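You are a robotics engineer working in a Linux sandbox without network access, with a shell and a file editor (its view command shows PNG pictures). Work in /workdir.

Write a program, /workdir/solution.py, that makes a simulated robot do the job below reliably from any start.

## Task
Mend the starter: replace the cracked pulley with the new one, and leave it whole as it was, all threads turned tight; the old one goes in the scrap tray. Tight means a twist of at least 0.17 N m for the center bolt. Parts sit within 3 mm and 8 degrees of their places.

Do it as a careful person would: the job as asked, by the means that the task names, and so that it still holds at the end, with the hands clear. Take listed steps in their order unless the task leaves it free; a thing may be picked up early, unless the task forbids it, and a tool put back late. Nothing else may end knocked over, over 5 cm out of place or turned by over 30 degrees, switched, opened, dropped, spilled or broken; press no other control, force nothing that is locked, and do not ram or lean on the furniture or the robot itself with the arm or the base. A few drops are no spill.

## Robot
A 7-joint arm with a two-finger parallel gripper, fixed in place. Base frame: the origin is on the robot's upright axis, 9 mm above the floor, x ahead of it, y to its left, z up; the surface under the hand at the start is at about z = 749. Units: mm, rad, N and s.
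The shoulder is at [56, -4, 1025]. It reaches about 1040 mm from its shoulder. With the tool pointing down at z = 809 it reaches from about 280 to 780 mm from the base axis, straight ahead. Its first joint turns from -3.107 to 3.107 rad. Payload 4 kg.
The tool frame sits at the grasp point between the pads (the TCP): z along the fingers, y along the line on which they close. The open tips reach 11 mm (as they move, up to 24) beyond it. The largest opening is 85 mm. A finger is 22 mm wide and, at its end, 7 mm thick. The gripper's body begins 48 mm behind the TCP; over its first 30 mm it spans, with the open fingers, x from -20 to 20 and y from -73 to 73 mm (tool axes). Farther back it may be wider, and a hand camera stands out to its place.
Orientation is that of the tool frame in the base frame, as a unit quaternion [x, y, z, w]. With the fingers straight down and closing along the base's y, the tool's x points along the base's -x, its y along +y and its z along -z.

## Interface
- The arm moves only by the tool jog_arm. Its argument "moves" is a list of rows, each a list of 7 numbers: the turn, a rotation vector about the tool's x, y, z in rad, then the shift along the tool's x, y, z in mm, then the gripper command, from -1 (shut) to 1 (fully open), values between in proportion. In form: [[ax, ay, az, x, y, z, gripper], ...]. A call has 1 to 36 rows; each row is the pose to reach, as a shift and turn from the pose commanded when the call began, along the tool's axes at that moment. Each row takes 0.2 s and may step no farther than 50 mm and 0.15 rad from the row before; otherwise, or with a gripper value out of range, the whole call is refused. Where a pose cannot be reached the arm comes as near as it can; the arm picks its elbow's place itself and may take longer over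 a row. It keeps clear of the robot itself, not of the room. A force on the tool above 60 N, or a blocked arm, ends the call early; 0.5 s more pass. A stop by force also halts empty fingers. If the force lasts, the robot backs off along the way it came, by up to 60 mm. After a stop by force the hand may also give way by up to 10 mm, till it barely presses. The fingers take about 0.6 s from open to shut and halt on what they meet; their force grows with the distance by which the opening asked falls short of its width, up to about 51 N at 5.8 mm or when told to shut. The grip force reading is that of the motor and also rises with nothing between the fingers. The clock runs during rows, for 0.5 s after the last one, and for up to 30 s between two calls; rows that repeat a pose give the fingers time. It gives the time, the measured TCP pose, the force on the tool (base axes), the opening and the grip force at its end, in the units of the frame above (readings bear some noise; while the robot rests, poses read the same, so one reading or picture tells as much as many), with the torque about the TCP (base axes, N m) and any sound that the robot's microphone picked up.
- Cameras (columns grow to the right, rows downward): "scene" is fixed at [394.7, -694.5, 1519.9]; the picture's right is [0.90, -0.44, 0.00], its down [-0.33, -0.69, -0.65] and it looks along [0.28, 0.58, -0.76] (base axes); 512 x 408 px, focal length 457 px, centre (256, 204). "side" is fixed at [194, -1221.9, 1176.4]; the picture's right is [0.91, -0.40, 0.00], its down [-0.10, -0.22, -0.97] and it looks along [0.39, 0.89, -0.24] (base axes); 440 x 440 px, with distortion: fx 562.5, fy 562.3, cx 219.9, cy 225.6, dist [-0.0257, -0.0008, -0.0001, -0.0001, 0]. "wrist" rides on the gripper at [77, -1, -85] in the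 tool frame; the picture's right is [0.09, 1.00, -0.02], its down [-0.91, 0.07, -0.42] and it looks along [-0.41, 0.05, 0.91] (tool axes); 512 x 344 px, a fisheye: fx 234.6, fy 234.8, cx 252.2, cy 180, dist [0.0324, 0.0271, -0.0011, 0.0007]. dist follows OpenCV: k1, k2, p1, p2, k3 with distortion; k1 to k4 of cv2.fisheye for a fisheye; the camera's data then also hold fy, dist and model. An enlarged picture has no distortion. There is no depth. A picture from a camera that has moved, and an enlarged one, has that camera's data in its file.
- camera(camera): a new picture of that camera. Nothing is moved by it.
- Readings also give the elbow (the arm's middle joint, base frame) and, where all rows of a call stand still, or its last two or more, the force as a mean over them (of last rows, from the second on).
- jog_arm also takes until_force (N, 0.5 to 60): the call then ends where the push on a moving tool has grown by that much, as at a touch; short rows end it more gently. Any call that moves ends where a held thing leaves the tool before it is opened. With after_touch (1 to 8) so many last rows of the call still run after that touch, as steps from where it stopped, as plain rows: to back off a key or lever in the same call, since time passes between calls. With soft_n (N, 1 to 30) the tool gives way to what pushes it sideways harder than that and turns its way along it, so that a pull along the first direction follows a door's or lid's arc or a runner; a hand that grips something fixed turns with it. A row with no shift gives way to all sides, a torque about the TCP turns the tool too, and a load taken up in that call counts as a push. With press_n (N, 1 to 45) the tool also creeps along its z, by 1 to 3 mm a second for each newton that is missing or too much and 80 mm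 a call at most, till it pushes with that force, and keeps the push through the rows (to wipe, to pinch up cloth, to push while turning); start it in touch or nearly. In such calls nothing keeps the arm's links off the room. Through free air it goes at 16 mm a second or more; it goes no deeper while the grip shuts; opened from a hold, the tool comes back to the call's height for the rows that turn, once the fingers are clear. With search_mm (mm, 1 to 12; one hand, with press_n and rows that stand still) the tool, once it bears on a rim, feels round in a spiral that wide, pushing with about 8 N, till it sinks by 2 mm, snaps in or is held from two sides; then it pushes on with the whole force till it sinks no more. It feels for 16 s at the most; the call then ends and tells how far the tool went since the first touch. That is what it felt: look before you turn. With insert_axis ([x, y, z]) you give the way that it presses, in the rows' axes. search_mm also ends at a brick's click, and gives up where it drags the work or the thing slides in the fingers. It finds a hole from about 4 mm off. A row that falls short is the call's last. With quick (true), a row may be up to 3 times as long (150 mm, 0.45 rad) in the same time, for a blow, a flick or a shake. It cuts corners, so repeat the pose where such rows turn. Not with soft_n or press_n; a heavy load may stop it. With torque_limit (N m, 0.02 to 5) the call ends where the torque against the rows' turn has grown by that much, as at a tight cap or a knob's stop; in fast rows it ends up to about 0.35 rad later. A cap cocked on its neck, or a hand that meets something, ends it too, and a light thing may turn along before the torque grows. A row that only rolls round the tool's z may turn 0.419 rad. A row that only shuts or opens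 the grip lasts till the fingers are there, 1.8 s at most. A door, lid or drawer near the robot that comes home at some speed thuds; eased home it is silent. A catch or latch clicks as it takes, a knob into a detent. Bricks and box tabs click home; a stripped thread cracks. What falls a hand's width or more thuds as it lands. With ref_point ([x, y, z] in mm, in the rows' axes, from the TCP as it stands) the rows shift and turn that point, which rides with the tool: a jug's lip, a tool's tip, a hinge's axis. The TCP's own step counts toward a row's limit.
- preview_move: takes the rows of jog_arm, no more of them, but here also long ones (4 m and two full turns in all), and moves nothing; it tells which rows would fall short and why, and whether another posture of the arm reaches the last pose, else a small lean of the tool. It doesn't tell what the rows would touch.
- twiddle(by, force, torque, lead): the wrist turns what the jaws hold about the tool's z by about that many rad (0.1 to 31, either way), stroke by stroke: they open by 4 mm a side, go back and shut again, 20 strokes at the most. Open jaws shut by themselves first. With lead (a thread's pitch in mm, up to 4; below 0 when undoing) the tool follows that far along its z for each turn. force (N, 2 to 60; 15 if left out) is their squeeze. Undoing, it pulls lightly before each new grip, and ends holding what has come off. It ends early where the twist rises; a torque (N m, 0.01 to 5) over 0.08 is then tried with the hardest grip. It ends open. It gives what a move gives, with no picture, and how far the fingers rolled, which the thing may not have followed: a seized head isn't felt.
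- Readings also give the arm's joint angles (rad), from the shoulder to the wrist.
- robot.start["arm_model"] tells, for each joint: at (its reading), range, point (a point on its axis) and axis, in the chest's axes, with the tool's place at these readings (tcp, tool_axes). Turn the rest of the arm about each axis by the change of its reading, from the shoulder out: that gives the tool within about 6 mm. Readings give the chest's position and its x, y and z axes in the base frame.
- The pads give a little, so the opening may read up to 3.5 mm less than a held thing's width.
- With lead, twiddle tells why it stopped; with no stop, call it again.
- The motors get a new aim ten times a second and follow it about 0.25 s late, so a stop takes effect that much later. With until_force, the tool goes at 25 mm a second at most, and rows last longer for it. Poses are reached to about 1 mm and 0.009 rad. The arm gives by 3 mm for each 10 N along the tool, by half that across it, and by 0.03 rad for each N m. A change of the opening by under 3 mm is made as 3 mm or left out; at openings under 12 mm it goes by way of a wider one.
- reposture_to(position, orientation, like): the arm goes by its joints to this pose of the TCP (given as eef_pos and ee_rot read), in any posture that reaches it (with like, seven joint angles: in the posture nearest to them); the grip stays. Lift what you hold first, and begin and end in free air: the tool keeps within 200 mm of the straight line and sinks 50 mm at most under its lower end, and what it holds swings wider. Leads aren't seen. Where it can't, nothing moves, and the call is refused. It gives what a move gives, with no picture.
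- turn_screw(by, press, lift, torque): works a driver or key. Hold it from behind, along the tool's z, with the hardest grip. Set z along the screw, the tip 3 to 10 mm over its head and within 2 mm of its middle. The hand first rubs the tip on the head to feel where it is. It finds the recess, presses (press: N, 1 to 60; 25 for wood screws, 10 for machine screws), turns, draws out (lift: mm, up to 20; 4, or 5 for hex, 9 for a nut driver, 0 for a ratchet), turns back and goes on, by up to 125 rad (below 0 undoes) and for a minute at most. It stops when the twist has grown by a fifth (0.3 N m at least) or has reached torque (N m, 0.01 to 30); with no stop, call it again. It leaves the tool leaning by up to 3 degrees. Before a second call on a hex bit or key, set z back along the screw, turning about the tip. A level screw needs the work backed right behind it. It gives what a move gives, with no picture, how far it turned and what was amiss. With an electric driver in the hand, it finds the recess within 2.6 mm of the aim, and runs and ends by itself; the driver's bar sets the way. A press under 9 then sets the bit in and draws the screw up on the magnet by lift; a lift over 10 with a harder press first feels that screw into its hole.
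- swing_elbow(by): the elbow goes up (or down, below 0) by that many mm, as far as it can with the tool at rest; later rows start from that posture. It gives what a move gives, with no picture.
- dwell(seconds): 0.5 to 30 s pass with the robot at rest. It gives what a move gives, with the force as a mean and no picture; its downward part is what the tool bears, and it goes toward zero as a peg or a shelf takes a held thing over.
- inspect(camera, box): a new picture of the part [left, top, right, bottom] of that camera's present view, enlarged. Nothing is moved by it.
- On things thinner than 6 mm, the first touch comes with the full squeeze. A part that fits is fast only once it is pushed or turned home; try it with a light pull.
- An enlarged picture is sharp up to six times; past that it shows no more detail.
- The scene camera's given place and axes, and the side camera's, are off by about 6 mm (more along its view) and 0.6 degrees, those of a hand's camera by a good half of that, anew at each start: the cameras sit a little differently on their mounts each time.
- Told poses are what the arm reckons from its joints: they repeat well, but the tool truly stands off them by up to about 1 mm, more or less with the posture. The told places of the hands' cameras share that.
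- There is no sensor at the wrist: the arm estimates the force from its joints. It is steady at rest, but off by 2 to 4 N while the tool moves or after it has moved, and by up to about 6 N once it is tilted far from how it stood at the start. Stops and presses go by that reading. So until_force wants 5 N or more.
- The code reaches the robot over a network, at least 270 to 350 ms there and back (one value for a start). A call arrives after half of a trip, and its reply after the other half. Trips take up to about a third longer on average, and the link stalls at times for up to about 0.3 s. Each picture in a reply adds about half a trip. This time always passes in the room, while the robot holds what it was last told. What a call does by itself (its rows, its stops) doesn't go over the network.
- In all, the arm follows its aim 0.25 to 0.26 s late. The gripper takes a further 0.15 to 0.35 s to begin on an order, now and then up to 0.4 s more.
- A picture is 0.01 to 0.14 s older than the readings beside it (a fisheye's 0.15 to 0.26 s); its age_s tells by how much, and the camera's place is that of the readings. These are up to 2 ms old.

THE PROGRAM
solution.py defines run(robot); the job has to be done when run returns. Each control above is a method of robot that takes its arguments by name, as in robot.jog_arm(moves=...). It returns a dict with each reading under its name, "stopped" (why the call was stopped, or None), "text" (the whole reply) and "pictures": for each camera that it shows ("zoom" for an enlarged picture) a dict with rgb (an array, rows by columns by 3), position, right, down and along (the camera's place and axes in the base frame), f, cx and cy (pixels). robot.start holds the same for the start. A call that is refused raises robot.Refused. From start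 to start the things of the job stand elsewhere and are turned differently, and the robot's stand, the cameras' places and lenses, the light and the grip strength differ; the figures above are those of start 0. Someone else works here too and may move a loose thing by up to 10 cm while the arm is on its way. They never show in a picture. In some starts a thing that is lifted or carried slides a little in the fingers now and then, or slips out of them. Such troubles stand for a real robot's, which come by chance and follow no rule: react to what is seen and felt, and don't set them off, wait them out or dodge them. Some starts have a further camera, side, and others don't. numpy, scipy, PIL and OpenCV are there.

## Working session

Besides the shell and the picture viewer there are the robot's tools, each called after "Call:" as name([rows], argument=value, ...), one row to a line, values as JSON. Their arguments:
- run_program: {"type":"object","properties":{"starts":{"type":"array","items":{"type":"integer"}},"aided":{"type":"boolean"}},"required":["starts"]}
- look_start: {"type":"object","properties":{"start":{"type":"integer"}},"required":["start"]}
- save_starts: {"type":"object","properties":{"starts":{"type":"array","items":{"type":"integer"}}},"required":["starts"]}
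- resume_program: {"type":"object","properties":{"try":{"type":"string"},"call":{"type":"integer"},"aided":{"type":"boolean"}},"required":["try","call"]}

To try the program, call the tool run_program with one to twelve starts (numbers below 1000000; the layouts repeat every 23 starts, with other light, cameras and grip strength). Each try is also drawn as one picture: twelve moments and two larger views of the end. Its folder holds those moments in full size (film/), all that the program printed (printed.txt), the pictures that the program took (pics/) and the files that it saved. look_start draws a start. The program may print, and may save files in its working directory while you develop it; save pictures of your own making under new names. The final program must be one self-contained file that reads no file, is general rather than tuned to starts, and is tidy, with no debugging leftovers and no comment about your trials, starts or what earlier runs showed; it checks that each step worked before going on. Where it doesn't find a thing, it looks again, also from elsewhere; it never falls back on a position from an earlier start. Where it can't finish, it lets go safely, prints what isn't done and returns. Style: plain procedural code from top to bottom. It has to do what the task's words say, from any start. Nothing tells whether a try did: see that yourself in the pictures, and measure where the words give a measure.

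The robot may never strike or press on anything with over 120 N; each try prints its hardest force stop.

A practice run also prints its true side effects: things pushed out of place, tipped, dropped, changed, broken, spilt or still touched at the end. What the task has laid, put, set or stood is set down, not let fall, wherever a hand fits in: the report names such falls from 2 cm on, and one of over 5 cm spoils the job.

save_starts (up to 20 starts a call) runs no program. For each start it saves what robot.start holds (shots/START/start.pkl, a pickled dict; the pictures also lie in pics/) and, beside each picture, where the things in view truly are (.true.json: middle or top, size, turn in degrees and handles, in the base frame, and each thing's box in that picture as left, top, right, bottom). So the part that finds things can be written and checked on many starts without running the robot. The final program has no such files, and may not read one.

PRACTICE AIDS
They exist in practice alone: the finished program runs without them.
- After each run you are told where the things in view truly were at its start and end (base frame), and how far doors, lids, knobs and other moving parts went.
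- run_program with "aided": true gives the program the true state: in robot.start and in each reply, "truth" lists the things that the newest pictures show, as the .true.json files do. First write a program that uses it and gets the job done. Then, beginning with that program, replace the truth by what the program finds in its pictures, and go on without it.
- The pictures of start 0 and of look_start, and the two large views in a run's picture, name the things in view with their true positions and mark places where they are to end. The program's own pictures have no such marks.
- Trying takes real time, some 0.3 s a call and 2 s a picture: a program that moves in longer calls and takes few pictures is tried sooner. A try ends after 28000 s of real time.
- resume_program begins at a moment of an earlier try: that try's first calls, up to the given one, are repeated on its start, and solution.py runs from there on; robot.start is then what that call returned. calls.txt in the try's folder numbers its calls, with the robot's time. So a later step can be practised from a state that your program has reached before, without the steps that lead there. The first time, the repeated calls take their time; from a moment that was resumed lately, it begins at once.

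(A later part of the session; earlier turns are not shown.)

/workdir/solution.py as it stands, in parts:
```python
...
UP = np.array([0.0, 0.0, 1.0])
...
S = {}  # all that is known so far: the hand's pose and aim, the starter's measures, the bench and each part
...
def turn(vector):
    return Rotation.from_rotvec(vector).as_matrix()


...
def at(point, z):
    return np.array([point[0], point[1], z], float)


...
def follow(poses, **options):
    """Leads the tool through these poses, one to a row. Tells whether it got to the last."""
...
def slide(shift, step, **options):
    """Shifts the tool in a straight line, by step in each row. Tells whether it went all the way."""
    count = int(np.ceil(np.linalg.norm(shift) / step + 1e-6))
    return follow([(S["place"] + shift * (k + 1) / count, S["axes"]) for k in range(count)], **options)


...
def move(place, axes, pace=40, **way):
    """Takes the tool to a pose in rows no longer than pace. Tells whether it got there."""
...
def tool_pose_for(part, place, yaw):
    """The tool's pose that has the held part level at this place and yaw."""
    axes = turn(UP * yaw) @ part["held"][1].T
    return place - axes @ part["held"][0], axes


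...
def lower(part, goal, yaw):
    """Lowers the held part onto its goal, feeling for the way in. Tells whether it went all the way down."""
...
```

```bash
cd /workdir && cat src/80_steps.py
```

```text
# ---------------------------------------------------------------- getting to know the bench

def survey_pose(direction):
    return at(SHOULDER + 540 * toward(direction), 1200), downward(direction, 0.55)


def survey_from(direction):
    move(*survey_pose(direction))
    S["survey"].append(add_colours(hand_view(S["robot"].camera(camera="wrist")["pictures"]["wrist"])))


def likely_places(colour, radius, height, margin):
    """Where the survey shows a patch of this colour and radius with bare bench round it."""
    grid, score = level_grid(S["starter"], 700, 5), 0
    rings = [(colour, 0.45 * radius, height), (colour, radius, height), ("covered", radius, height),
             ("bare", margin, 0)]
    for view in S["survey"]:
        bare = bare_bench(view)
        score = score + ring_score([dict(view, bare=bare, covered=1 - bare)], rings, grid, [S["size"]])
    return [place for merit, place in best_places(ndimage.gaussian_filter(score, 1.5), grid, 5) if merit > 0.02]


def spot_loose_thing(part, *patch):
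    """Finds a thing on the bench by its colour, and makes sure of it by its outline."""
    for aside in (0, 0.3, -0.3):
        for place in likely_places(part["colour"], *patch):
            survey_from(bearing(place) + aside)
            if see(part, place, 30, 60):
                eye = S["survey"][-1]["eye"]
                growth = (eye[2] - place[2]) / (eye[2] - part["place"][2])
                part["place"], S["size"] = eye + (part["place"] - eye) * growth, S["size"] * growth
                describe_parts()
                return True
    return False


def raise_elbow(direction):
    """Brings the arm up high and into its plain posture, from which it reaches the whole bench."""
    move(at(S["place"], max(S["place"][2], 1190)), S["axes"])
    for first_joint in (direction + 0.55, direction, direction - 0.55):
        place, axes = survey_pose(first_joint)
        try:
            return note(S["robot"].reposture_to(position=place.tolist(), like=[first_joint, 0.2, 0, 1.3, 0, 1.1, 0],
                                                orientation=Rotation.from_matrix(axes).as_quat().tolist()))
        except S["robot"].Refused:
            continue


def survey():
    """Looks over the bench from high up for the starter, the new pulley, the tray and what is in the way."""
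    S["survey"] = [add_colours(view_of(S["reply"]["pictures"]["scene"]))]
    direction = bearing(spot_starter(S["survey"])[1])
    raise_elbow(direction)
    for asides in ((0.55, 0, -0.55), (-1.0, -0.25, 0.25, 1.0)):
        for aside in asides:
            survey_from(direction + aside)
        score, S["starter"], S["size"] = spot_starter(S["survey"])
        log("starter", score, S["starter"], S["size"])
        describe_parts()
        if score > 0.08 and spot_loose_thing(S["tray"], 64, 8, 125) and spot_loose_thing(S["new pulley"], 46, 15, 88):
            map_bench()
            return
    raise RuntimeError("the starter, the new pulley and the tray were not all found")


def calibrate():
    """Sees the retainer from four sides, which tells its place, its size and how the hand camera truly sits."""
    retainer, direction = S["retainer"], bearing(S["starter"])
    centre = at(S["starter"], above_bench(RETAINER_SEAT))
    move(*survey_pose(direction))
    move(at(SHOULDER + min(span(centre, SHOULDER), 590) * toward(direction), 1130), downward(direction, 0.1))
    spread = np.array([20, 20, 20, 0.1, 3, 3, 3, 0.005, 0.005, 0.005])
    for aside in (0, 0.3, -0.3):
        looks = []
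        for roll, offset in ((0, [30, 0, 150]), (1.7, [0, 30, 75]), (0, [45, 0, 75]), (-1.7, [0, -30, 75])):
            travel(*easiest(centre, offset, direction + aside + roll * np.array([0.85, 1, 1.15])))
            if see(retainer, centre, *((15, 12) if looks else (25, 35))):
                centre = retainer["place"]
                looks.append((retainer["place"], S["tool"][0] + S["tool"][1] @ S["lens"]["eye"], S["tool"][1]))

        def misfit(scaled):
            shift, growth, camera_shift, camera_turn = np.split(scaled * spread, [3, 4, 7])
            return np.concatenate([(eye + axes @ camera_shift + turn(axes @ camera_turn) @ (place - eye) * (1 + growth)
                                    - centre - shift) / 0.15 for place, eye, axes in looks] + [scaled])

        result = least_squares(misfit, np.zeros(10))
        log("calibration", len(looks), result.cost, result.x * spread * [1, 1, 1, 100, 1, 1, 1, 1e3, 1e3, 1e3])
        if len(looks) == 4 and result.cost < 60:
            values = result.x * spread
            retainer["place"], S["camera error"] = centre + values[:3], values[4:]
            S["starter"], S["size"] = retainer["place"] - UP * RETAINER_SEAT, S["size"] * (1 + values[3])
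            return
    raise RuntimeError("the starter could not be measured")


def free_spot(radius):
    """The handiest bare piece of the bench for a part of this radius."""
    grid, room = S["grid"], S["to anything"]
    for place, taken in S["spots taken"] + [(S[name]["place"], S[name]["radius"]) for name in PARTS
                                            if "place" in S[name]]:
        room = np.minimum(room, np.linalg.norm(grid[..., :2] - place[:2], axis=2) - taken)
    reach = np.linalg.norm(grid[..., :2] - SHOULDER[:2], axis=2)
    passage = np.min([room_at(grid + share * (S["starter"] - grid)) for share in (0, 0.2, 0.4, 0.6)], axis=0)
    cost = (np.linalg.norm(grid - S["starter"], axis=2) + 5 * np.maximum(radius + 50 - room, 0)
            + 4 * np.maximum(160 - passage.reshape(reach.shape), 0) + 3 * np.maximum(abs(reach - 520) - 110, 0))
    cost[(room < radius + 15) | (S["to tall"] < 85) | (abs(reach - 490) > 190)] = np.inf
    if np.isinf(cost.min()):
        raise RuntimeError("there is no room on the bench to lay a part down")
    return grid[np.unravel_index(np.argmin(cost), cost.shape)].copy()


def feel_levels():
    """Touches the retainer and the bench, which settles all heights and that of the hand camera."""
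    retainer, direction = S["retainer"], bearing(S["starter"])
    brim = feel_height(retainer["place"] - (18 * S["size"] + 16) * toward(direction), 20, [direction])
    bench = feel_height(at(free_spot(20), brim - 56), 20, direction + ANY_YAW)
    S["height"], S["starter"] = (brim - bench) / (RETAINER_SEAT + 1.8), at(S["starter"], bench)
    log("levels", brim, bench, S["height"], S["size"])
    if not 0.75 < S["height"] < 1.25:
        raise RuntimeError("the heights that were felt make no sense")
    S["camera error"][2] += retainer["place"][2] - above_bench(RETAINER_SEAT)
    retainer["place"][2] = above_bench(RETAINER_SEAT)
    S["new pulley"]["place"][2] = S["tray"]["place"][2] = bench
    S["survey"] = [corrected(view, S["camera error"]) if "hand" in view else view for view in S["survey"]]
    describe_parts()
    map_bench()


# ---------------------------------------------------------------- moving a part
# A goal has a place, a yaw (None where any will do), the depth to which the part slides on there,
# and the tray if it lies in that.

def carrying_height(part, point):
    """The z for a carried part's underside: low over the bench, and just clear of the starter."""
    closed = part is not S["retainer"] and span(S["retainer"]["place"], S["starter"]) < 10
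    levels = [BOLT_TOP if closed else POST_TOP, RETAINER_SEAT, 33]
    return above_bench(np.interp(span(point, S["starter"]) - part["radius"], [25, 60, 85], levels)) + 9


def goal_yaws(part, goal):
    """The yaws with which the part may be left at the goal."""
    if goal["yaw"] is None:
        return ANY_YAW
    return goal["yaw"] + np.arange(0, 2 * np.pi - 0.1, part["period"] or 2 * np.pi)


def grip_pose(grip, place, axes, lean):
    """The tool's pose that has this grip on a part with this pose."""
    tool_axes = axes @ downward(grip["grip_yaw"], lean)
    tips = place + axes @ (grip["grip"] + UP * 7 * abs(lean))
    return tips - tool_axes[:, 2] * tip_length(grip["width"]), tool_axes


def finger_room(part, grip):
    """The least room between the open fingers and the things round the part."""
    others = [S[name] for name in (*PARTS, "housing") if name != part["name"] and "place" in S[name]]
    points = np.vstack([other["bumps"] @ other["axes"].T + other["place"] for other in others])
    place, axes = grip_pose(grip, part["place"], part["axes"], 0)
    x, y, z = ((points - place) @ axes).T
    above, aside = tip_length(grip["width"]) - z, abs(y) - grip["width"] / 2
    return np.max([abs(x) - 11 - 0.1 * above, -above, -aside, aside - grip["play"] / 2 - 7 - 0.2 * above], axis=0).min()


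def choose_grip(part, goal, failed_grips):
    """The grip and the hand's lean with which to take the part, and the part's yaw at the goal."""
    def drawback(grip):
        alike = [np.cos(grip["grip_yaw"] - failed["grip_yaw"]) ** 8 for failed in failed_grips
                 if span(grip["grip"], failed["grip"]) < 4]
        return 6 * max(2 - finger_room(part, grip), 0) ** 2 + 9 * sum(alike) + (0 if grip["plain"] else 14)

    def cost(grip, place, axes, lean):
        return awkwardness(*grip_pose(grip, at(place, carrying_height(part, place)), axes, lean))

    ranked = sorted(((drawback(grip), grip) for grip in part["grips"]), key=lambda entry: entry[0])
    least, best = np.inf, None
    for lean in LEANS:
        for taking, grip in ranked:
            if taking + 30 * abs(lean) > least:
                break
            taking += 30 * abs(lean) + cost(grip, part["place"], part["axes"], lean)
            first = wrap(heading(part["axes"]) + grip["grip_yaw"] - bearing(part["place"]))
            for yaw in goal_yaws(part, goal):
                roll = wrap(yaw + grip["grip_yaw"] - bearing(goal["place"])) - first
                total = taking + cost(grip, goal["place"], turn(UP * yaw), lean) + 0.3 * abs(roll)
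                if total < least:
                    least, best = total, (grip, lean, yaw)
    log("grip", least, best[0]["grip"], best[0]["grip_yaw"], best[0]["plain"], finger_room(part, best[0]), *best[1:])
    return best


def holding(part):
    return abs(S["reply"]["opening"] - part["width"]) < 2.5


def note_place(part):
    tool, frame = S["tool"]
    part.update(place=tool + frame @ part["held"][0], axes=frame @ part["held"][1])


def let_go(part):
    set_fingers(max(part["width"], S["reply"]["opening"]) + part["play"])
    S["load"] = 0
    slide(UP * 24, 6)


def take(part, lean, pull):
    """Grips the part where it was just seen. Tells whether it has the right width and comes with a light pull."""
    place, axes = grip_pose(part, part["place"], part["axes"], lean)
    S["opening"] = part["width"] + part["play"]
    before = place + part["axes"][:, 2] * 32
    if travel(before + UP * rim_rise(part), axes) and travel(before, axes):
        if not slide(place - S["place"], 4, until_force=8):
            slide(UP * 1.5, 1)
    if np.linalg.norm(S["place"] - place) > 6:
        log("BLOCKED", S["tool"][0] - place)
        slide(UP * 24, 6)
        return False
    offset = (part["place"] - S["tool"][0]) @ axes
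    part["held"] = offset * [1, 0, 1], axes.T @ part["axes"]
    set_fingers(0)
    log("took", part["name"], S["reply"]["opening"], part["width"], S["tool"][0] - place)
    if holding(part) and slide(UP * 18, 2, until_force=pull):
        S["load"], S["last taken"] = part["radius"], part
        return True
    log("STUCK")
    if holding(part):
        slide(place - S["place"], 2)
    let_go(part)
    return False


def tool_pose_for(part, place, yaw):
    """The tool's pose that has the held part level at this place and yaw."""
    axes = turn(UP * yaw) @ part["held"][1].T
    return place - axes @ part["held"][0], axes


def carry(part, place, yaw):
    """Lifts the held part straight off its seat and takes it over place. Tells whether it came along."""
    note_place(part)
    below = S["place"][2] - part["place"][2]
    rise = carrying_height(part, part["place"]) - part["place"][2] + rim_rise(part)
    came = slide(UP * max(rise, 2), 4, until_force=20) and holding(part)
    if came:
        over, axes = tool_pose_for(part, at(place, carrying_height(part, place)), yaw)
        came = move(over, axes, 22, floor=lambda point: carrying_height(part, point) + below, **detour(over, axes))
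    note_place(part)
    return came and holding(part)


def lower(part, goal, yaw):
    """Lowers the held part onto its goal, feeling for the way in. Tells whether it went all the way down."""
    place, axes = tool_pose_for(part, goal["place"], yaw)
    move(at(place, min(S["place"][2], place[2] + (goal["depth"] or 30) + 7)), axes, pace=10)
    searches, slack = ((0, 2, 3.5), 2) if goal["depth"] else ((0,), 7)
    if part is S["retainer"] and goal["depth"]:
        searches, slack = (0,), 3.5  # the bolt guides it, and the spring may hold it up a little
    slide(at(place, place[2] - 8) - S["place"], 1.5, until_force=6)
    log("lowered", S["tool"][0] - place, S["reply"]["ft_force"])
    for search in searches:
        if S["tool"][0][2] < place[2] + 1.2 or not holding(part):
            break
        press_down(10, 10, search_mm=search) if search else press_down(7, 8)
        log("pressed", search, S["tool"][0] - place, S["reply"]["ft_force"])
    note_place(part)
    down = holding(part) and S["tool"][0][2] < place[2] + slack
    if down:
        part.update(place=at(part["place"], goal["place"][2]), astray=False)
    return down


def deliver(part, goal, yaw):
    """Brings the held part to its goal. Tells whether it rests there."""
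    for _ in range(4):
        if not carry(part, goal["place"], yaw):
            return False
        tray = goal["tray"]
        if tray and not (see(tray, tray["place"], 10) and span(tray["place"], goal["place"]) < 5):
            find(tray)
            goal["place"] = at(tray["place"], goal["place"][2])
            continue
        if part["upright"]:
            see_in_hand(part)
        if lower(part, goal, yaw):
            return True
        if not (tray or goal["depth"]):
            S["spots taken"].append((goal["place"], part["radius"]))
            goal["place"] = free_spot(part["radius"])
    return False


def lay_aside(part):
    """Sets a part that is still held down on the bench, or failing that on whatever is under it."""
    try:
        rests = deliver(part, {"place": free_spot(part["radius"]), "depth": 0, "tray": None}, heading(part["axes"]))
    except RuntimeError:
        rests = False
    if not rests and holding(part):
        slide(at(S["place"], above_bench(15)) - S["place"], 3, until_force=6)
        note_place(part)


def is_at(part, goal):
    turned = 0 if goal["yaw"] is None else wrap(heading(part["axes"]) - goal["yaw"], part["period"] or 2 * np.pi)
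    log("at?", part["name"], part["place"] - goal["place"], turned)
    most_off, most_turned = (2.6, 0.1) if goal["depth"] else (15, 0.25)
    return (span(part["place"], goal["place"]) < most_off and abs(turned) < most_turned
            and abs(part["place"][2] - goal["place"][2]) < 3 and part["axes"][2, 2] > np.cos(0.1))


def roll_over(part, yaw, width, last_lean):
    """Takes a fallen part with the hand leaning far back and sets it down with the hand leaning forward.

    Tells whether it stayed in the fingers.
    """
    grip_yaw = np.pi / 2 * round((yaw - heading(part["axes"])) / (np.pi / 2))
    held = dict(part, grip=toward(grip_yaw) * 7.5 + UP * 2.5, grip_yaw=grip_yaw, width=width, play=14)
    rolled = take(held, LEAN_BACK, pull=12)
    if rolled:
        axes = downward(yaw, last_lean)
        slide(UP * 10, 4)
        move(part["place"] + UP * 26 - axes[:, 2] * tip_length(width), axes, pace=4)
        slide(-UP * 23, 1, until_force=5)
        rolled = holding(held)
        log("ROLLED", S["reply"]["opening"], S["reply"]["stopped"])
        let_go(held)
    part["astray"] = True
    move(S["place"] + UP * 30, downward(yaw))
    return rolled


def turn_upright(part):
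    """Takes a part that has fallen over to where the hand has room to lean, and rolls it till it is upright.

    A pawl whose bevel faces up cannot be held by its ends, so it is first turned end over end.
    """
    def cost(yaw):
        over_starter = max(160 - span(spot - 130 * toward(yaw), S["starter"]),
                           160 - span(spot + 105 * toward(yaw), S["starter"]), 0)
        under_forearm = np.clip(130 - room_at(spot - 380 * toward(yaw))[0], 0, 130) / 10
        return over_starter + under_forearm + sum(awkwardness(spot, downward(yaw, lean))
                                                  for lean in (LEAN_BACK, LEAN_FAR_FORWARD))

    spot = free_spot(80)
    yaw = min(ANY_YAW, key=cost)
    for _ in range(8):
        transfer(part, spot, yaw + np.pi, to_roll=True)
        if part["upright"]:
            return
        if not roll_over(part, yaw, part["length"], LEAN_FORWARD):
            transfer(part, spot, yaw + np.pi / 2, to_roll=True)
            if not part["upright"]:
                roll_over(part, yaw, part["grips"][0]["width"], LEAN_FAR_FORWARD)
    raise RuntimeError(f"the {part['name']} has fallen over and could not be set upright")


def transfer(part, place, yaw=None, depth=0.0, tray=None, to_roll=False):
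    """Takes the part to a place, again if need be, until it is seen to lie there.

    One that is only taken there to be rolled is left as soon as it is upright.
    """
    goal, failed_grips = {"place": place, "yaw": yaw, "depth": depth, "tray": tray}, []
    for _ in range(12):
        find(part)
        if not (part["upright"] or to_roll):
            turn_upright(part)
        if is_at(part, goal) or (part["upright"] and to_roll):
            return
        grip, lean, last_yaw = choose_grip(part, goal, failed_grips)
        part.update(grip, astray=True)
        if not take(part, lean, pull=12 + 2 * len(failed_grips)):
            failed_grips.append(grip)
            if part is S["retainer"] and span(part["place"], S["starter"]) < 3:
                loosen_bolt()  # its thread may have caught again
            continue
        failed_grips = []
        arrived = (grip["plain"] or not depth) and deliver(part, goal, last_yaw)
        if holding(part) and not arrived:
            log("ASIDE")
            lay_aside(part)
        let_go(part)
    raise RuntimeError(f"the {part['name']} could not be put in its place")


# ---------------------------------------------------------------- the center bolt

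def feel_bolt():
    """The z of the bolt's top."""
    top = feel_height(at(S["starter"], above_bench(BOLT_TOP) + 4), 12, bearing(S["starter"]) + ANY_YAW)
    log("bolt top", top - S["starter"][2])
    if top < above_bench(RETAINER_TOP) + 4:
        raise RuntimeError("the center bolt is not in its hole")
    return top


def turn_bolt(top, by, **limit):
    """Turns the bolt by its head and leaves it. Gives the reason why the turning ended early, if it did."""
    set_fingers(16 * S["size"] + 13)
    tips = at(S["starter"], top - 6 * S["size"])
    slide(tips - S["axes"][:, 2] * tip_length(16) - S["place"], 4, until_force=8)
    note(S["robot"].twiddle(by=by, force=35, lead=float(np.sign(by)) * THREAD_PITCH, **limit))
    reason = S["reply"]["stopped"] or ""
    if "still held" in reason:
        S["opening"] = 0.0
        slide(-UP * 3, 1, until_force=5)
    set_fingers(16 * S["size"] + 13)
    slide(UP * 24, 6)
    return reason


def loosen_bolt():
    """Undoes the bolt and leaves it standing in the retainer's hole."""
    for _ in range(10):
        top = feel_bolt()
        S.setdefault("tight bolt top", top)
        if "come off" in turn_bolt(top, -31):
            return
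    raise RuntimeError("the center bolt did not come loose")


def tighten_bolt():
    """Runs the bolt down until the wrist feels it tight and its top is felt to be as low as it was."""
    top, twist, down = feel_bolt(), FULL_TWIST, False
    for _ in range(12):
        tight = "torque asked" in turn_bolt(top, 31, torque=twist)
        top = feel_bolt()
        was_down, down = down, top < S["tight bolt top"] + 1
        if tight and down:
            print(f"The center bolt is down and has taken a twist of {twist:.2f} N m.")
            return
        if was_down and down:
            twist = max(twist - 0.03, LEAST_TWIST)  # the pads may slip short of the full twist
        elif tight:
            turn_bolt(top, -4)  # it binds too early, so it is backed off
            top = feel_bolt()
    raise RuntimeError("the center bolt did not come tight")
```

```bash
cd /workdir && cat src/90_run.py src/50_parts.py; cat dev/exp_head.py dev/exp_v2.py dev/trials.py; cat dev/final.sh dev/build.sh
```

```text
# ---------------------------------------------------------------- the job

def on_post(height):
    return at(S["starter"], above_bench(height))


def park(part):
    """Takes a part off the starter and lays it on the bench, noting how it was turned."""
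    find(part)
    part["first yaw"] = heading(part["axes"])
    transfer(part, free_spot(max(part["radius"], 25)))


def mount(part, seat, yaw):
    transfer(part, on_post(seat), yaw, depth=(POST_TOP - seat) * S["height"] + 2)


def measure_bench():
    survey()
    calibrate()
    feel_levels()


def take_apart():
    old, pawls = S["old pulley"], (S["first pawl"], S["second pawl"])
    park(S["retainer"])
    S["spring"]["place"] = on_post(SPRING_SEAT)
    old["place"] = S["housing"]["place"] = on_post(PULLEY_SEAT)
    find(old)
    for side, pawl in enumerate(pawls):
        pawl["place"], pawl["axes"] = pawl_seat(old, heading(old["axes"]) + side * np.pi)
    for part in (S["spring"], *pawls, old):
        park(part)


def fit_new_pulley():
    housing = S["housing"]
    find(housing)
    log("axis", housing["place"] - S["starter"])
    S["starter"][:2] = (S["starter"] + housing["place"])[:2] / 2
    mount(S["new pulley"], PULLEY_SEAT, S["old pulley"]["first yaw"])


def put_together():
    for pawl in (S["first pawl"], S["second pawl"]):
        place, axes = pawl_seat(S["new pulley"], pawl["first yaw"])
        transfer(pawl, place, heading(axes), depth=10 * S["height"])
    mount(S["spring"], SPRING_SEAT, S["spring"]["first yaw"])
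    mount(S["retainer"], RETAINER_SEAT, S["retainer"]["first yaw"])


def scrap_old_pulley():
    old, tray = S["old pulley"], S["tray"]
    for _ in range(4):
        find(tray)
        if span(old["place"], tray["place"]) < 18:
            return
        transfer(old, at(tray["place"], above_bench(4)), tray=tray)
    raise RuntimeError("the old pulley does not lie in the tray")


def withdraw():
    """Sets down whatever is still held and lifts the hand clear of the work."""
    if S["load"]:
        lay_aside(S["last taken"])
        let_go(S["last taken"])
    if "grid" in S:
        travel(*easiest(at(S["place"], max(S["place"][2], above_bench(220))), np.zeros(3), [heading(S["axes"])]))


def run(robot):
    S.clear()
    S.update({"robot": robot, "opening": 85.0, "load": 0, "height": 1.0, "camera error": np.zeros(6),
              "spots taken": []})
    note(robot.start)
    lens = view_of(robot.start["pictures"]["wrist"])
    S["lens"] = dict(lens, eye=(lens["eye"] - S["place"]) @ S["axes"], axes=S["axes"].T @ lens["axes"])
    steps = [(measure_bench, "finding the parts"),
             (loosen_bolt, "undoing the center bolt"),
             (take_apart, "taking off the retainer, the spring, the pawls and the cracked pulley"),
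             (fit_new_pulley, "fitting the new pulley"),
             (put_together, "putting the pawls, the spring and the retainer back"),
             (tighten_bolt, "tightening the center bolt"),
             (scrap_old_pulley, "laying the cracked pulley in the scrap tray")]
    for number, (step, _) in enumerate(steps):
        try:
            step()
        except Exception as trouble:
            log("TROUBLE", __import__("traceback").format_exc())
            print(f"Stopped, because {trouble}. Not done:", "; ".join(name for _, name in steps[number:]))
            break
    else:
        print("The starter is mended and the cracked pulley lies in the scrap tray.")
    try:
        withdraw()
    except Exception as trouble:
        print(f"The hand could not be drawn back, because {trouble}.")


# ---------------------------------------------------------------- the parts
# A part's origin is the middle of its underside. Its face is the level piece of its outline that a search
# looks for, period the turn after which it looks the same (0 if it is round), and its bumps are further
# points on which a finger could land.

def shape(face, more, patches, period, upright=True, pitch=0, bumps=(), **rest):
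    face = np.vstack(face)
    return dict(face=face, outline=np.vstack([face, *more]), bumps=np.vstack([face, *bumps])[:, :3],
                radius=np.hypot(face[:, 0], face[:, 1]).max(), patches=patches[:, :3],
                period=period, upright=upright, pitch=pitch, **rest)


def grips(points, width, play, yaws, shifts=(0,), plain=True):
    """Ways to hold a part: the finger tips near one of points, round this width, the hand at one of yaws.

    They open wider by play beforehand. Grips that aren't plain only serve to get the part out of a tight spot.
    """
    return [dict(grip=point + shift * toward(yaw), width=width, play=play, grip_yaw=yaw, plain=plain)
            for point in points for yaw in yaws for shift in shifts]


def describe(name, colour, *shapes):
    """Notes a part with a shape for each way that it may lie, the upright one first."""
    part = S.setdefault(name, {"name": name, "axes": np.eye(3), "astray": False})
    part.update(shapes[0], colour=colour, shapes=shapes)


def rectangle(half_x, half_y, z, shows=0):
    corners = np.array([(1, -1), (1, 1), (-1, 1), (-1, -1)]) * [half_x, half_y]
    return [edge(corners[k - 1], corners[k], z, shows) for k in range(4)]


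def pawl_shapes(s, h):
    """A pawl upright, on its back and on its side."""
    corners = np.array([(4.25, -10.5), (4.25, 17.3), (-4.25, 21.6), (-4.25, -10.5)]) * s
    top, foot = (np.vstack([arc(6.15 * s, z, (0, -15 * s), shows, start=2.4, end=7.0)]
                           + [edge(corners[k], corners[k + 1], z, shows) for k in range(3)])
                 for z, shows in ((10.5 * h, -1), (0, 1)))
    eye, mirror = arc(3.2 * s, 10.5 * h, (0, -15 * s), hole=True), [-1, 1, 1, -1, 1, 1]
    patches = edge((0, -10 * s), (0, 18 * s), 9.5 * h)
    sides = [rectangle(5.25 * h, 21.4 * s, z * s, shows) for z, shows in ((9, -1), (1, 1), (6, 0))]
    middle, near_point, point, by_eye = np.array([(0, y * s, 5.2 * h) for y in (4, 16, 23, -21)])
    across, low = [-np.pi / 2, np.pi / 2], [toward(np.pi / 2) * y * s + UP * 2.5 for y in (0, 14, -14, 22, -22)]
    ends = grips([UP * 4], 43 * s, 8, [0, np.pi], (0, 8, -8), plain=False)
    flat = (grips([middle], 8.5 * s, 6, across) + grips([near_point, point], 8.5 * s, 5, across, plain=False)
            + grips([by_eye], 12.3 * s, 5, across, plain=False) + ends)
    on_side = grips(low[:1], 10.5 * h, 7, across) + grips(low, 10.5 * h, 5, across, plain=False) + ends
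    return (shape([top, eye], [foot], patches, 2 * np.pi, grips=flat, length=43 * s),
            shape([top * mirror, eye], [foot * mirror], patches, 2 * np.pi, False, grips=flat),
            shape(sides[0][1::2] + sides[2][::2], sides[1][1::2], patches, np.pi, False, grips=on_side))


def spring_shapes(s, h):
    """The spring upright and on its side."""
    top, foot = ([arc(10.35 * s, z * h, shows=shows), arc(8.3 * s, z * h, shows=shows, hole=True)]
                 for z, shows in ((8.8, -1), (2.2, 1)))
    patches, low = arc(9.4 * s, 10 * h), [UP * 2.5]
    upright = grips(low, 21.5 * s, 12, ANY_YAW) + grips(low, 21.5 * s, 6, ANY_YAW, (0, 6, -6), plain=False)
    on_side = (grips(low, 21.5 * s, 18, [0, np.pi]) + grips(low, 21.5 * s, 8, [0, np.pi], (0, 9, -9), plain=False)
               + grips(low, 11 * h, 12, [-np.pi / 2, np.pi / 2], (0, 7, -7, 14, -14), plain=False))
    return (shape(top, foot, patches, 0, blur=1.0, grips=upright, length=21.5 * s),
            shape(rectangle(5.5 * h, 10.75 * s, 18 * s), [], patches, np.pi, False, pitch=2.8 * h, grips=on_side))


def describe_parts():
    """The shapes of the parts, for a starter s times as wide and h times as high as the usual one."""
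    s, h = S["size"], S["height"]
    hub = arc(17.6 * s, 14.3 * h)
    describe("retainer", "brass", shape(
        [arc(42.5 * s, 1.5 * h, shows=-1), arc(42.5 * s, 0.3 * h, shows=1)], [], arc(38 * s, 1.8 * h), 0,
        hub=hub, bumps=[hub], grips=grips([UP * (1.8 * h + 2)], 35.6 * s, 14, ANY_YAW)))
    corners = [7.85 * s * toward(k * np.pi / 3)[:2] for k in range(6)]
    hexagon = [edge(corners[k - 1], corners[k], 0) for k in range(6)]
    describe("bolt top", "dull", shape(hexagon, [], arc(3 * s, 0), np.pi / 3, blur=0.3))
    face, hub = PULLEY_FACE * h, arc(14.3 * s, 29.6 * h)
    pins = [arc(2.6 * s, face + 10 * h, (35 * side, -12.65 * side)) for side in (s, -s)]
    pulley = shape([arc(58 * s, face)] + [arc(5.6 * s, face, (0, y * s), hole=True) for y in (-32, 32)],
                   [arc(8.1 * s, 29.6 * h, hole=True)], arc(51 * s, face), np.pi,
                   hub=hub, bumps=[hub, *pins], grips=grips([UP * (face + 3.5)], 29 * s, 11, ANY_YAW))
    describe("old pulley", "dull", pulley)
    describe("new pulley", "white", pulley)
    describe("spring", "dull", *spring_shapes(s, h))
    describe("first pawl", "orange", *pawl_shapes(s, h))
    describe("second pawl", "orange", *pawl_shapes(s, h))
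    wall, post = arc(74 * s, 12.5 * h), arc(7.6 * s, (POST_TOP - PULLEY_SEAT) * h)
    describe("housing", "dull", shape([arc(42 * s, 0)], [], arc(26 * s, 0), 0, bumps=[wall, post]))
    describe("tray", "red", shape(rectangle(77.2 * s, 77.2 * s, 21 * h), [], arc(72 * s, 15 * h), np.pi / 2))


def pawl_seat(pulley, yaw):
    """Place and axes of a pawl on that of the pulley's two pins where it has about this yaw."""
    axes = pulley["axes"] @ turn(UP * np.pi * round((yaw - heading(pulley["axes"])) / np.pi))
    return pulley["place"] + axes @ [35 * S["size"], 2.35 * S["size"], PULLEY_FACE * S["height"]], axes


def rim_rise(part):
    """How far the rim of a leaning part stands above its middle, and hangs below it."""
    return part["radius"] * np.hypot(*part["axes"][:2, 2])


def above_bench(height):
    """The z of a level of the starter, given as on the usual one."""
    return S["starter"][2] + height * S["height"]


def bolt():
    b = [t for t in DEV["truth"] if t["name"] == "center bolt"]
    return (round(span(b[0]['centre'], S['starter'])), round(b[0]['foot_top_z'][1] - S['tight bolt top']), b[0]['tilt']) if b else (999, 0, 0)


def run(robot):
    S.update({"robot": robot, "opening": 85.0, "load": 0, "height": 1.0, "camera error": np.zeros(6), "spots taken": []})
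    note(robot.start)
    lens = view_of(robot.start["pictures"]["wrist"])
    S["lens"] = dict(lens, eye=(lens["eye"] - S["place"]) @ S["axes"], axes=S["axes"].T @ lens["axes"])
    measure_bench(); loosen_bolt()
    part = S["retainer"]; rng = np.random.default_rng(int(S["starter"][0] * 10))
    for _ in range(TAKES):
        find(part)
        goal = {"place": on_post(RETAINER_SEAT), "yaw": rng.uniform(0, 6.3), "depth": (POST_TOP - RETAINER_SEAT) * S["height"] + 2, "tray": None}
        grip, lean, yaw = choose_grip(part, goal, [])
        part.update(grip)
        if not take(part, lean, 12): print("caught"); loosen_bolt(); continue
        for _ in range(4):
            if not carry(part, goal["place"], yaw): break
            see_in_hand(part); before = bolt()
            t0 = S["reply"]["time_s"]; ok = trial(part, goal, yaw); dt = S["reply"]["time_s"] - t0
            closeup(part["place"] + UP * 20, 35)
            print(0, int(ok), round(dt), *before, *bolt(), round(t0), file=open("trials.txt", "a"))
            if bolt()[0] > 7 or bolt()[2] > 35: let_go(part); return
        let_go(part)
    slide(UP * 60, 20)
TAKES = 12
centre_on_bolt = lambda *a: None
def trial(part, goal, yaw):
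    place, axes = tool_pose_for(part, goal["place"], yaw)
    move(place + UP * (goal["depth"] + 4), axes, pace=10)
    heights = np.linspace(goal["depth"] + 1, goal["depth"] - 7, 20)
    follow([tool_pose_for(part, goal["place"] + UP * z, yaw + 0.13 * [1, 2, 1, 0][k % 4]) for k, z in enumerate(heights)], until_force=8)
    return lower(part, goal, yaw)
import glob, sys, numpy as np
T=[]
for f in sorted(glob.glob(f'runs/{sys.argv[1]}_start*/trials.txt')):
    t=np.loadtxt(f,ndmin=2).astype(int); T.append(t)
    print(f[5:-11],len(t),[tuple(r.tolist()) for r in t if r[8]>2 or r[6]>3 or not r[1]])
T=np.vstack(T)
for v in np.unique(T[:,0]):
    t=T[T[:,0]==v]; print('variant',v,'n',len(t),'lost',(t[:,6]>7).sum(),'leaning',((t[:,8]>10)&(t[:,6]<=7)).sum(),'cocked',((t[:,8]>2)&(t[:,8]<=10)).sum(),'time',t[:,2].mean().round(1))
#!/bin/bash
cd /workdir && cat src/*.py | grep -vE '^\s*(log|log_fit|log_view|log_reply|log_map|log_room)\(' > solution.py && python3 -c "import ast;ast.parse(open('solution.py').read())" && wc -l solution.py && awk 'length>120{print FILENAME": "FNR": "length}' solution.py; grep -nE '\blog(_[a-z]+)?\(' solution.py | grep -v 'np.log'
#!/bin/bash
cd /workdir && cat src/*.py dev/logs.py > solution.py && python3 -c "import ast;ast.parse(open('solution.py').read())" && wc -l solution.py
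```

```bash
cd /workdir && python3 - <<'E'
import re
# drop the bolt-head aiming, which showed no benefit
import shutil
shutil.copy('dev/src_029/50_parts.py','src/50_parts.py')
shutil.copy('dev/src_029/70_look.py','src/70_look.py')
E
diff -r dev/src_029 src | head -40
cat > dev/exp_v3.py <<'E'
TAKES = 12
def trial(part, goal, yaw):
    place, axes = tool_pose_for(part, goal["place"], yaw)
    move(place + UP * (goal["depth"] + 7), axes, pace=10)
    follow([(place + UP * 4, axes)] * 2)
    return lower(part, goal, yaw)
E
cat > dev/exp_v4.py <<'E'
TAKES = 12
def trial(part, goal, yaw):
    place, axes = tool_pose_for(part, goal["place"], yaw)
    lean = turn(axes[:, 1] * 0.07)
    pivot = goal["place"] + UP * 4
    leaning = pivot + lean @ (place - pivot), lean @ axes
    move(leaning[0] + UP * (goal["depth"] + 7), leaning[1], pace=10)
    slide(-UP * (goal["depth"] + 1), 1.5, until_force=6)
    move(at(place, S["place"][2]), axes, pace=3)
    return lower(part, goal, yaw)
E
dev/build.sh && cat dev/exp_head.py dev/exp_v3.py >> solution.py; ls runs | tail -4; python3 dev/trials.py 039
```

```text
diff -r dev/src_029/80_steps.py src/80_steps.py
224c224
<     if holding(part) and slide(UP * 8, 2, until_force=pull):
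---
>     if holding(part) and slide(UP * 18, 2, until_force=pull):
256a257,259
>     searches, slack = ((0, 2, 3.5), 2) if goal["depth"] else ((0,), 7)
>     if part is S["retainer"] and goal["depth"]:
>         searches, slack = (0,), 3.5  # the bolt guides it, and the spring may hold it up a little
259c262
<     for search in (0, 2, 3.5) if goal["depth"] else (0,):
---
>     for search in searches:
265c268
<     down = holding(part) and S["tool"][0][2] < place[2] + (2 if goal["depth"] else 7)
---
>     down = holding(part) and S["tool"][0][2] < place[2] + slack
422c425
<     top, twist = feel_bolt(), FULL_TWIST
---
>     top, twist, down = feel_bolt(), FULL_TWIST, False
426c429
<         down = top < S["tight bolt top"] + 1
---
>         was_down, down = down, top < S["tight bolt top"] + 1
430c433
<         if down:
---
>         if was_down and down:
1427 solution.py
038_start156
039_start1025
039_start146
039_start156
039_start1025 2 [(0, 1, 11, 1, 21, 1, 6, 17, 180, 449)]
039_start146 10 [(0, 1, 11, 6, 31, 56, 6, 13, 56, 716)]
039_start156 17 [(0, 0, 9, 1, 20, 0, 8, 29, 173, 1215)]
variant 0 n 29 lost 1 leaning 2 cocked 0 time 11.1
```

Call:
run_program(starts=[156,146,1025], aided=true)

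```text
start 156: the program crashed; ended at 1613 s after 520 calls; force stops 0; side effects: none; picture: runs/040_start156/film.png
truly, at the start (base frame, mm): new pulley middle [532.0, -497.0, 770.0], turned -175.0 degrees; starter pawl middle [599.0, -277.0, 801.0], turned 76.0 degrees; pawl retainer middle [593.0, -311.0, 815.0], turned -104.0 degrees; center bolt middle [593.0, -311.0, 819.0], turned -104.0 degrees; cracked pulley middle [593.0, -311.0, 794.0], turned -104.0 degrees; scrap tray top [656.0, 14.0, 760.0], turned -116.0 degrees; chain lube can middle [340.0, -324.0, 840.0], turned 7.0 degrees
truly, at the end (base frame, mm): new pulley middle [532.0, -497.0, 770.0], turned -175.0 degrees; starter pawl middle [599.0, -277.0, 801.0], turned 76.0 degrees; pawl retainer middle [594.0, -311.0, 815.0], turned 138.0 degrees; center bolt middle [593.0, -311.0, 827.0], turned -16.0 degrees; cracked pulley middle [593.0, -311.0, 794.0], turned -104.0 degrees; scrap tray top [656.0, 14.0, 760.0], turned -116.0 degrees; chain lube can middle [340.0, -324.0, 840.0], turned 7.0 degrees; leaflet middle [861.0, -452.0, 883.0], turned -110.0 degrees; scrap tray middle [656.0, 14.0, 766.0], turned -116.0 degrees
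caught
caught
Traceback (most recent call last):
  File "solution.py", line 1447, in run
    if not take(part, lean, 12): print("caught"); loosen_bolt(); continue
                                                  ~~~~~~~~~~~^^
  File "solution.py", line 1274, in loosen_bolt
    raise RuntimeError("the center bolt did not come loose")
RuntimeError: the center bolt did not come loose

start 146: the program ran to its end; ended at 684 s after 241 calls; force stops 0; side effects: the hand isn't clear of rc bolt; picture: runs/040_start146/film.png
truly, at the start (base frame, mm): new pulley middle [675.0, 22.0, 676.0], turned 31.0 degrees; starter pawl middle [688.0, -300.0, 704.0], turned -88.0 degrees; starter pawl middle [681.0, -236.0, 704.0], turned 92.0 degrees; pawl retainer middle [685.0, -268.0, 718.0], turned -88.0 degrees; center bolt middle [685.0, -268.0, 722.0], turned -88.0 degrees; cracked pulley middle [685.0, -268.0, 699.0], turned -88.0 degrees; scrap tray top [625.0, -461.0, 667.0], turned -76.0 degrees
truly, at the end (base frame, mm): new pulley middle [675.0, 22.0, 676.0], turned 31.0 degrees; starter pawl middle [688.0, -300.0, 704.0], turned -88.0 degrees; starter pawl middle [681.0, -236.0, 704.0], turned 92.0 degrees; pawl retainer middle [685.0, -268.0, 718.0], turned -94.0 degrees; center bolt middle [681.0, -265.0, 730.0], turned -100.0 degrees; cracked pulley middle [685.0, -268.0, 699.0], turned -88.0 degrees; scrap tray top [625.0, -461.0, 667.0], turned -76.0 degrees; scrap tray middle [625.0, -461.0, 673.0], turned -76.0 degrees; leaflet middle [912.0, -373.0, 786.0], turned -87.0 degrees; spray can middle [570.0, -666.0, 755.0], turned 78.0 degrees; mineral spirits bottle middle [773.0, -700.0, 777.0], turned -108.0 degrees

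start 1025: the program crashed; ended at 1243 s after 326 calls; force stops 0; side effects: none; picture: runs/040_start1025/film.png
truly, at the start (base frame, mm): new pulley middle [680.0, -254.0, 794.0], turned 158.0 degrees; starter pawl middle [744.0, -116.0, 826.0], turned -79.0 degrees; starter pawl middle [724.0, -45.0, 826.0], turned 101.0 degrees; pawl retainer middle [734.0, -80.0, 841.0], turned -79.0 degrees; center bolt middle [734.0, -80.0, 845.0], turned -79.0 degrees; cracked pulley middle [734.0, -80.0, 819.0], turned -79.0 degrees; scrap tray top [699.0, 298.0, 783.0], turned -53.0 degrees; mineral spirits bottle middle [500.0, -59.0, 910.0], turned -58.0 degrees
truly, at the end (base frame, mm): new pulley middle [680.0, -254.0, 794.0], turned 158.0 degrees; starter pawl middle [744.0, -116.0, 826.0], turned -79.0 degrees; starter pawl middle [724.0, -45.0, 826.0], turned 101.0 degrees; pawl retainer middle [734.0, -80.0, 841.0], turned 25.0 degrees; center bolt middle [734.0, -80.0, 854.0], turned -35.0 degrees; cracked pulley middle [734.0, -80.0, 819.0], turned -79.0 degrees; scrap tray top [699.0, 298.0, 783.0], turned -53.0 degrees; mineral spirits bottle middle [500.0, -59.0, 910.0], turned -58.0 degrees; leaflet middle [999.0, -148.0, 920.0], turned -94.0 degrees; scrap tray middle [699.0, 298.0, 790.0], turned -53.0 degrees
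caught
Traceback (most recent call last):
  File "solution.py", line 1447, in run
    if not take(part, lean, 12): print("caught"); loosen_bolt(); continue
                                                  ~~~~~~~~~~~^^
  File "solution.py", line 1274, in loosen_bolt
    raise RuntimeError("the center bolt did not come loose")
RuntimeError: the center bolt did not come loose
```

```bash
cd /workdir && python3 dev/trials.py 040; ls runs/040_start1025 | head -20; cat dev/logs.py | head -60; cat runs/040_start1025/trials.txt
```

```text
040_start1025 12 []
040_start146 13 [(0, 1, 7, 1, 19, 1, 3, 12, 28, 510), (0, 1, 7, 1, 19, 0, 5, 13, 42, 673)]
040_start156 28 []
variant 0 n 53 lost 0 leaning 2 cocked 0 time 7.0
calls.txt
film
film.png
log.txt
looks.pkl
map.png
pics
printed.txt
solution.py
trials.txt


import pickle
np.set_printoptions(precision=2, suppress=True, linewidth=200)
DEV = {"n": 0, "truth": [], "looks": []}
def log(*a):
    print(S.get('reply', {}).get('time_s'), *[round(float(x), 3) if isinstance(x, (float, np.floating)) else np.array(x) if isinstance(x, tuple) else x for x in a], file=open('log.txt', 'a'))
def log_reply(reply):
    ex = [l[:150] for l in reply['text'].split('\n') if not l.startswith(('chest', 'elbow', 'joint', 'time_s', 'eef_pos', 'ee_rot', 'ft_force', 'torque', 'opening', 'grip_force', 'mean force')) and 'as much as was asked' not in l]
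    if ex and reply['time_s']: log('  note', ex, reply['eef_pos'], reply['opening'])
def log_map(heights, tall):
    im = cv2.applyColorMap(np.clip(heights * 0.85, 0, 255).astype(np.uint8), cv2.COLORMAP_TURBO)
    im[tall & ~ndimage.binary_erosion(tall)] = 255
    cv2.imwrite('map.png', im)
def log_view(reply, view):
    DEV["n"] += 1; DEV["truth"] = reply.get("truth", []); moved()
NAMES = {"retainer": "pawl retainer", "spring": "friction spring", "first pawl": "starter pawl", "second pawl": "starter pawl", "old pulley": "cracked pulley", "new pulley": "new pulley", "tray": "scrap tray"}
def log_fit(kind, view, part, place, axes, support, args):
    ts = [t for t in DEV["truth"] if t["name"] == NAMES.get(part["name"]) and "centre" in t]
    extra = []
    if ts:
        t = min(ts, key=lambda t: span(t["centre"], place))
        extra = ['err', place - at(t["centre"], t["foot_top_z"][0]), round(float(np.degrees(wrap(heading(axes) - np.radians(t["yaw"]), part["period"]))), 1) if part["period"] else '', 'tilt', t["tilt"]]
    log('#%d' % (DEV["n"] - 1), kind, part["name"] + ('' if part["upright"] else '-side' if part["period"] == np.pi else '-back'), place, round(float(np.degrees(heading(axes))), 1), round(float(np.degrees(np.arccos(min(1, axes[2, 2])))), 1), 'sup', round(float(support), 2), *extra)
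    with open('looks.pkl', 'ab') as f:
        pickle.dump(dict(n=DEV["n"] - 1, kind=kind, name=part["name"], form=[i for i, f in enumerate(part["shapes"]) if f["face"] is part["face"]][0], astray=part["astray"], place=place, axes=axes, support=support, args=args, size=S["size"], height=S["height"], truth=DEV["truth"], starter=S["starter"],
                         view={k: view[k] for k in ("eye", "axes", "f", "c", "dist", "model", "hand", "load")}), f)
def log_room(poses):
    if "grid" in S:
        c = min([clearance(*p) for p in poses if p[0][2] < above_bench(260)] + [99])
        if c < 8 and S["reply"]["time_s"] > DEV.get("room", 0) + 25: DEV["room"] = S["reply"]["time_s"]; log("ROOM", round(c))
def moved():
    seen = DEV.setdefault("others", {})
    for t in DEV["truth"]:
        if "centre" in t and t["name"] not in (*NAMES.values(), "center bolt", "cover bolt"):
            if span(seen.setdefault(t["name"], t["centre"]), t["centre"]) > 1.5: log("MOVED", round(span(seen[t["name"]], t["centre"])), t["name"]); seen[t["name"]] = t["centre"]
0 1 7 1 22 1 1 9 0 443
0 1 7 2 21 1 1 9 0 454
0 1 7 2 21 1 1 9 0 466
0 1 7 2 21 1 1 9 0 477
0 1 7 0 21 0 1 9 0 507
0 1 7 1 21 0 1 9 0 518
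0 1 7 1 21 0 1 9 0 529
0 1 7 1 21 0 1 9 0 540
0 1 7 2 21 0 1 9 0 571
0 1 7 2 21 0 1 9 0 582
0 1 7 1 21 0 1 9 0 594
0 1 7 2 22 0 1 9 0 605
```

```bash
cd /workdir && awk '$1>590' runs/040_start1025/log.txt | cut -c1-330 | head -40; echo; grep -nE "bolt top|fingers|come off" runs/040_start1025/log.txt | head -14 | cut -c1-330; echo; awk '$1>600' runs/040_start156/log.txt | grep -E "bolt top|rolled|STUCK|come off" | cut -c1-260 | head -30
```

```text
593.7 #29 held retainer [734.52 -79.38 854.19] 103.8 0.1 sup 0.99 err [0.52 0.62 0.19]  tilt 0
593.7 shift [0.08 0.01 0.25] [ 0.04 -0.05  0.  ]
600.8 lowered [ 0.5   0.39 -0.07] [-0.4, 0.3, 1.2]
604.8 #31 held retainer [734.57 -79.3  854.35] 103.8 0.1 sup 0.98 err [ 0.57  0.7  -0.65]  tilt 0
604.8 shift [-0.1   0.26 -0.45] [0.01 0.04 0.  ]
611.7 lowered [-0.34 -0.19  0.49] [-0.8, 1.5, 0.4]
619.9 #33 see retainer [733.87 -79.34 833.35] 104.3 0.0 sup 0.98 err [ 0.87  0.66 -0.65]  tilt 0
619.9 grip 0.803 [0.   0.   3.82] 5.498 True 114.692 0 6.102
629.9 took retainer 37.2 37.263 [-0.07  0.14  0.41]
632.8 STUCK
645.0 bolt top 88.4
692.7   note ['fingers rolled: -1.763', 'strokes: 6', 'stopped: it turns too hard, or the strokes slip, at about 0.64 N m'] [733.9, -78.8, 885.9] 24.4
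705.6 bolt top 88.287
753.4   note ['fingers rolled: -2.112', 'strokes: 6', 'stopped: it turns too hard, or the strokes slip, at about 0.67 N m'] [735.1, -78.7, 885.7] 23.6
766.3 bolt top 88.287
814.0   note ['fingers rolled: -2.112', 'strokes: 6', 'stopped: it turns too hard, or the strokes slip, at about 0.71 N m'] [734.5, -78.9, 885.5] 22.8
827.0 bolt top 88.498
875.0   note ['fingers rolled: -2.112', 'strokes: 6', 'stopped: it turns too hard, or the strokes slip, at about 0.70 N m'] [734.4, -78.8, 885.7] 23.6
887.9 bolt top 88.282
936.0   note ['fingers rolled: -2.112', 'strokes: 6', 'stopped: it turns too hard, or the strokes slip, at about 0.68 N m'] [734.2, -79.0, 885.1] 23.6
948.9 bolt top 88.402
996.4   note ['fingers rolled: -2.112', 'strokes: 6', 'stopped: it turns too hard, or the strokes slip, at about 0.60 N m'] [736.1, -79.0, 885.7] 22.8
1009.2 bolt top 88.292
1056.8   note ['fingers rolled: -2.112', 'strokes: 6', 'stopped: it turns too hard, or the strokes slip, at about 0.67 N m'] [736.6, -79.0, 885.5] 23.6
1069.8 bolt top 88.182
1118.0   note ['fingers rolled: -2.112', 'strokes: 6', 'stopped: it turns too hard, or the strokes slip, at about 0.68 N m'] [736.4, -78.9, 885.7] 23.6
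1131.0 bolt top 88.382
1178.5   note ['fingers rolled: -2.112', 'strokes: 6', 'stopped: it turns too hard, or the strokes slip, at about 0.69 N m'] [734.9, -79.1, 885.2] 22.8
1192.1 bolt top 88.483
1239.6   note ['fingers rolled: -2.112', 'strokes: 6', 'stopped: it turns too hard, or the strokes slip, at about 0.57 N m'] [734.0, -79.2, 886.0] 23.6

10:104.7 bolt top 79.587
11:174.9   note ['fingers rolled: -11.537', 'strokes: 6'] [734.6, -79.3, 878.4] 22.0
12:188.8 bolt top 81.895
13:262.9   note ['fingers rolled: -12.741', 'strokes: 5'] [734.2, -79.1, 881.3] 22.8
14:278.5 bolt top 84.364
15:351.9   note ['fingers rolled: -12.741', 'strokes: 5'] [734.3, -79.1, 884.2] 22.8
16:367.2 bolt top 86.983
17:405.5   note ['fingers rolled: -6.458', 'strokes: 3', 'stopped: it has come off its thread and is still held'] [734.0, -79.1, 888.4] 14.4
67:645.0 bolt top 88.4
68:692.7   note ['fingers rolled: -1.763', 'strokes: 6', 'stopped: it turns too hard, or the strokes slip, at about 0.64 N m'] [733.9, -78.8, 885.9] 24.4
69:705.6 bolt top 88.287
70:753.4   note ['fingers rolled: -2.112', 'strokes: 6', 'stopped: it turns too hard, or the strokes slip, at about 0.67 N m'] [735.1, -78.7, 885.7] 23.6
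71:766.3 bolt top 88.287
72:814.0   note ['fingers rolled: -2.112', 'strokes: 6', 'stopped: it turns too hard, or the strokes slip, at about 0.71 N m'] [734.5, -78.9, 885.5] 22.8

964.5 STUCK
976.6 bolt top 83.788
1031.3   note ['fingers rolled: -5.306', 'strokes: 6', 'stopped: it turns too hard, or the strokes slip, at about 0.82 N m'] [592.8, -311.0, 856.1] 24.1
1043.3 bolt top 83.384
1090.9   note ['fingers rolled: -3.019', 'strokes: 6', 'stopped: it turns too hard, or the strokes slip, at about 0.80 N m'] [592.3, -311.0, 858.5] 21.7
1102.9 bolt top 83.6
1150.6   note ['fingers rolled: -3.019', 'strokes: 6', 'stopped: it turns too hard, or the strokes slip, at about 0.80 N m'] [593.7, -311.0, 858.2] 21.3
1163.0 bolt top 83.5
1211.1   note ['fingers rolled: -3.019', 'strokes: 6', 'stopped: it turns too hard, or the strokes slip, at about 0.80 N m'] [593.5, -310.9, 857.9] 21.7
1222.8 bolt top 83.496
1270.9   note ['fingers rolled: -2.286', 'strokes: 6', 'stopped: it turns too hard, or the strokes slip, at about 0.85 N m'] [592.9, -311.2, 857.2] 23.1
1282.8 bolt top 83.7
1331.1   note ['fingers rolled: -3.019', 'strokes: 6', 'stopped: it turns too hard, or the strokes slip, at about 0.81 N m'] [593.7, -311.2, 857.7] 21.7
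1342.8 bolt top 83.484
1389.9   note ['fingers rolled: -2.496', 'strokes: 6', 'stopped: it turns too hard, or the strokes slip, at about 0.82 N m'] [593.4, -311.2, 858.0] 23.1
1401.7 bolt top 83.583
1452.2   note ['fingers rolled: -3.456', 'strokes: 6', 'stopped: it turns too hard, or the strokes slip, at about 0.81 N m'] [592.6, -311.5, 857.7] 21.3
1462.8 bolt top 83.469
1535.8   note ['fingers rolled: -12.584', 'strokes: 6'] [593.3, -311.8, 859.1] 22.4
1551.1 bolt top 83.557
1609.4   note ['fingers rolled: -3.718', 'strokes: 6', 'stopped: it turns too hard, or the strokes slip, at about 0.83 N m'] [593.7, -311.2, 858.8] 22.8
```

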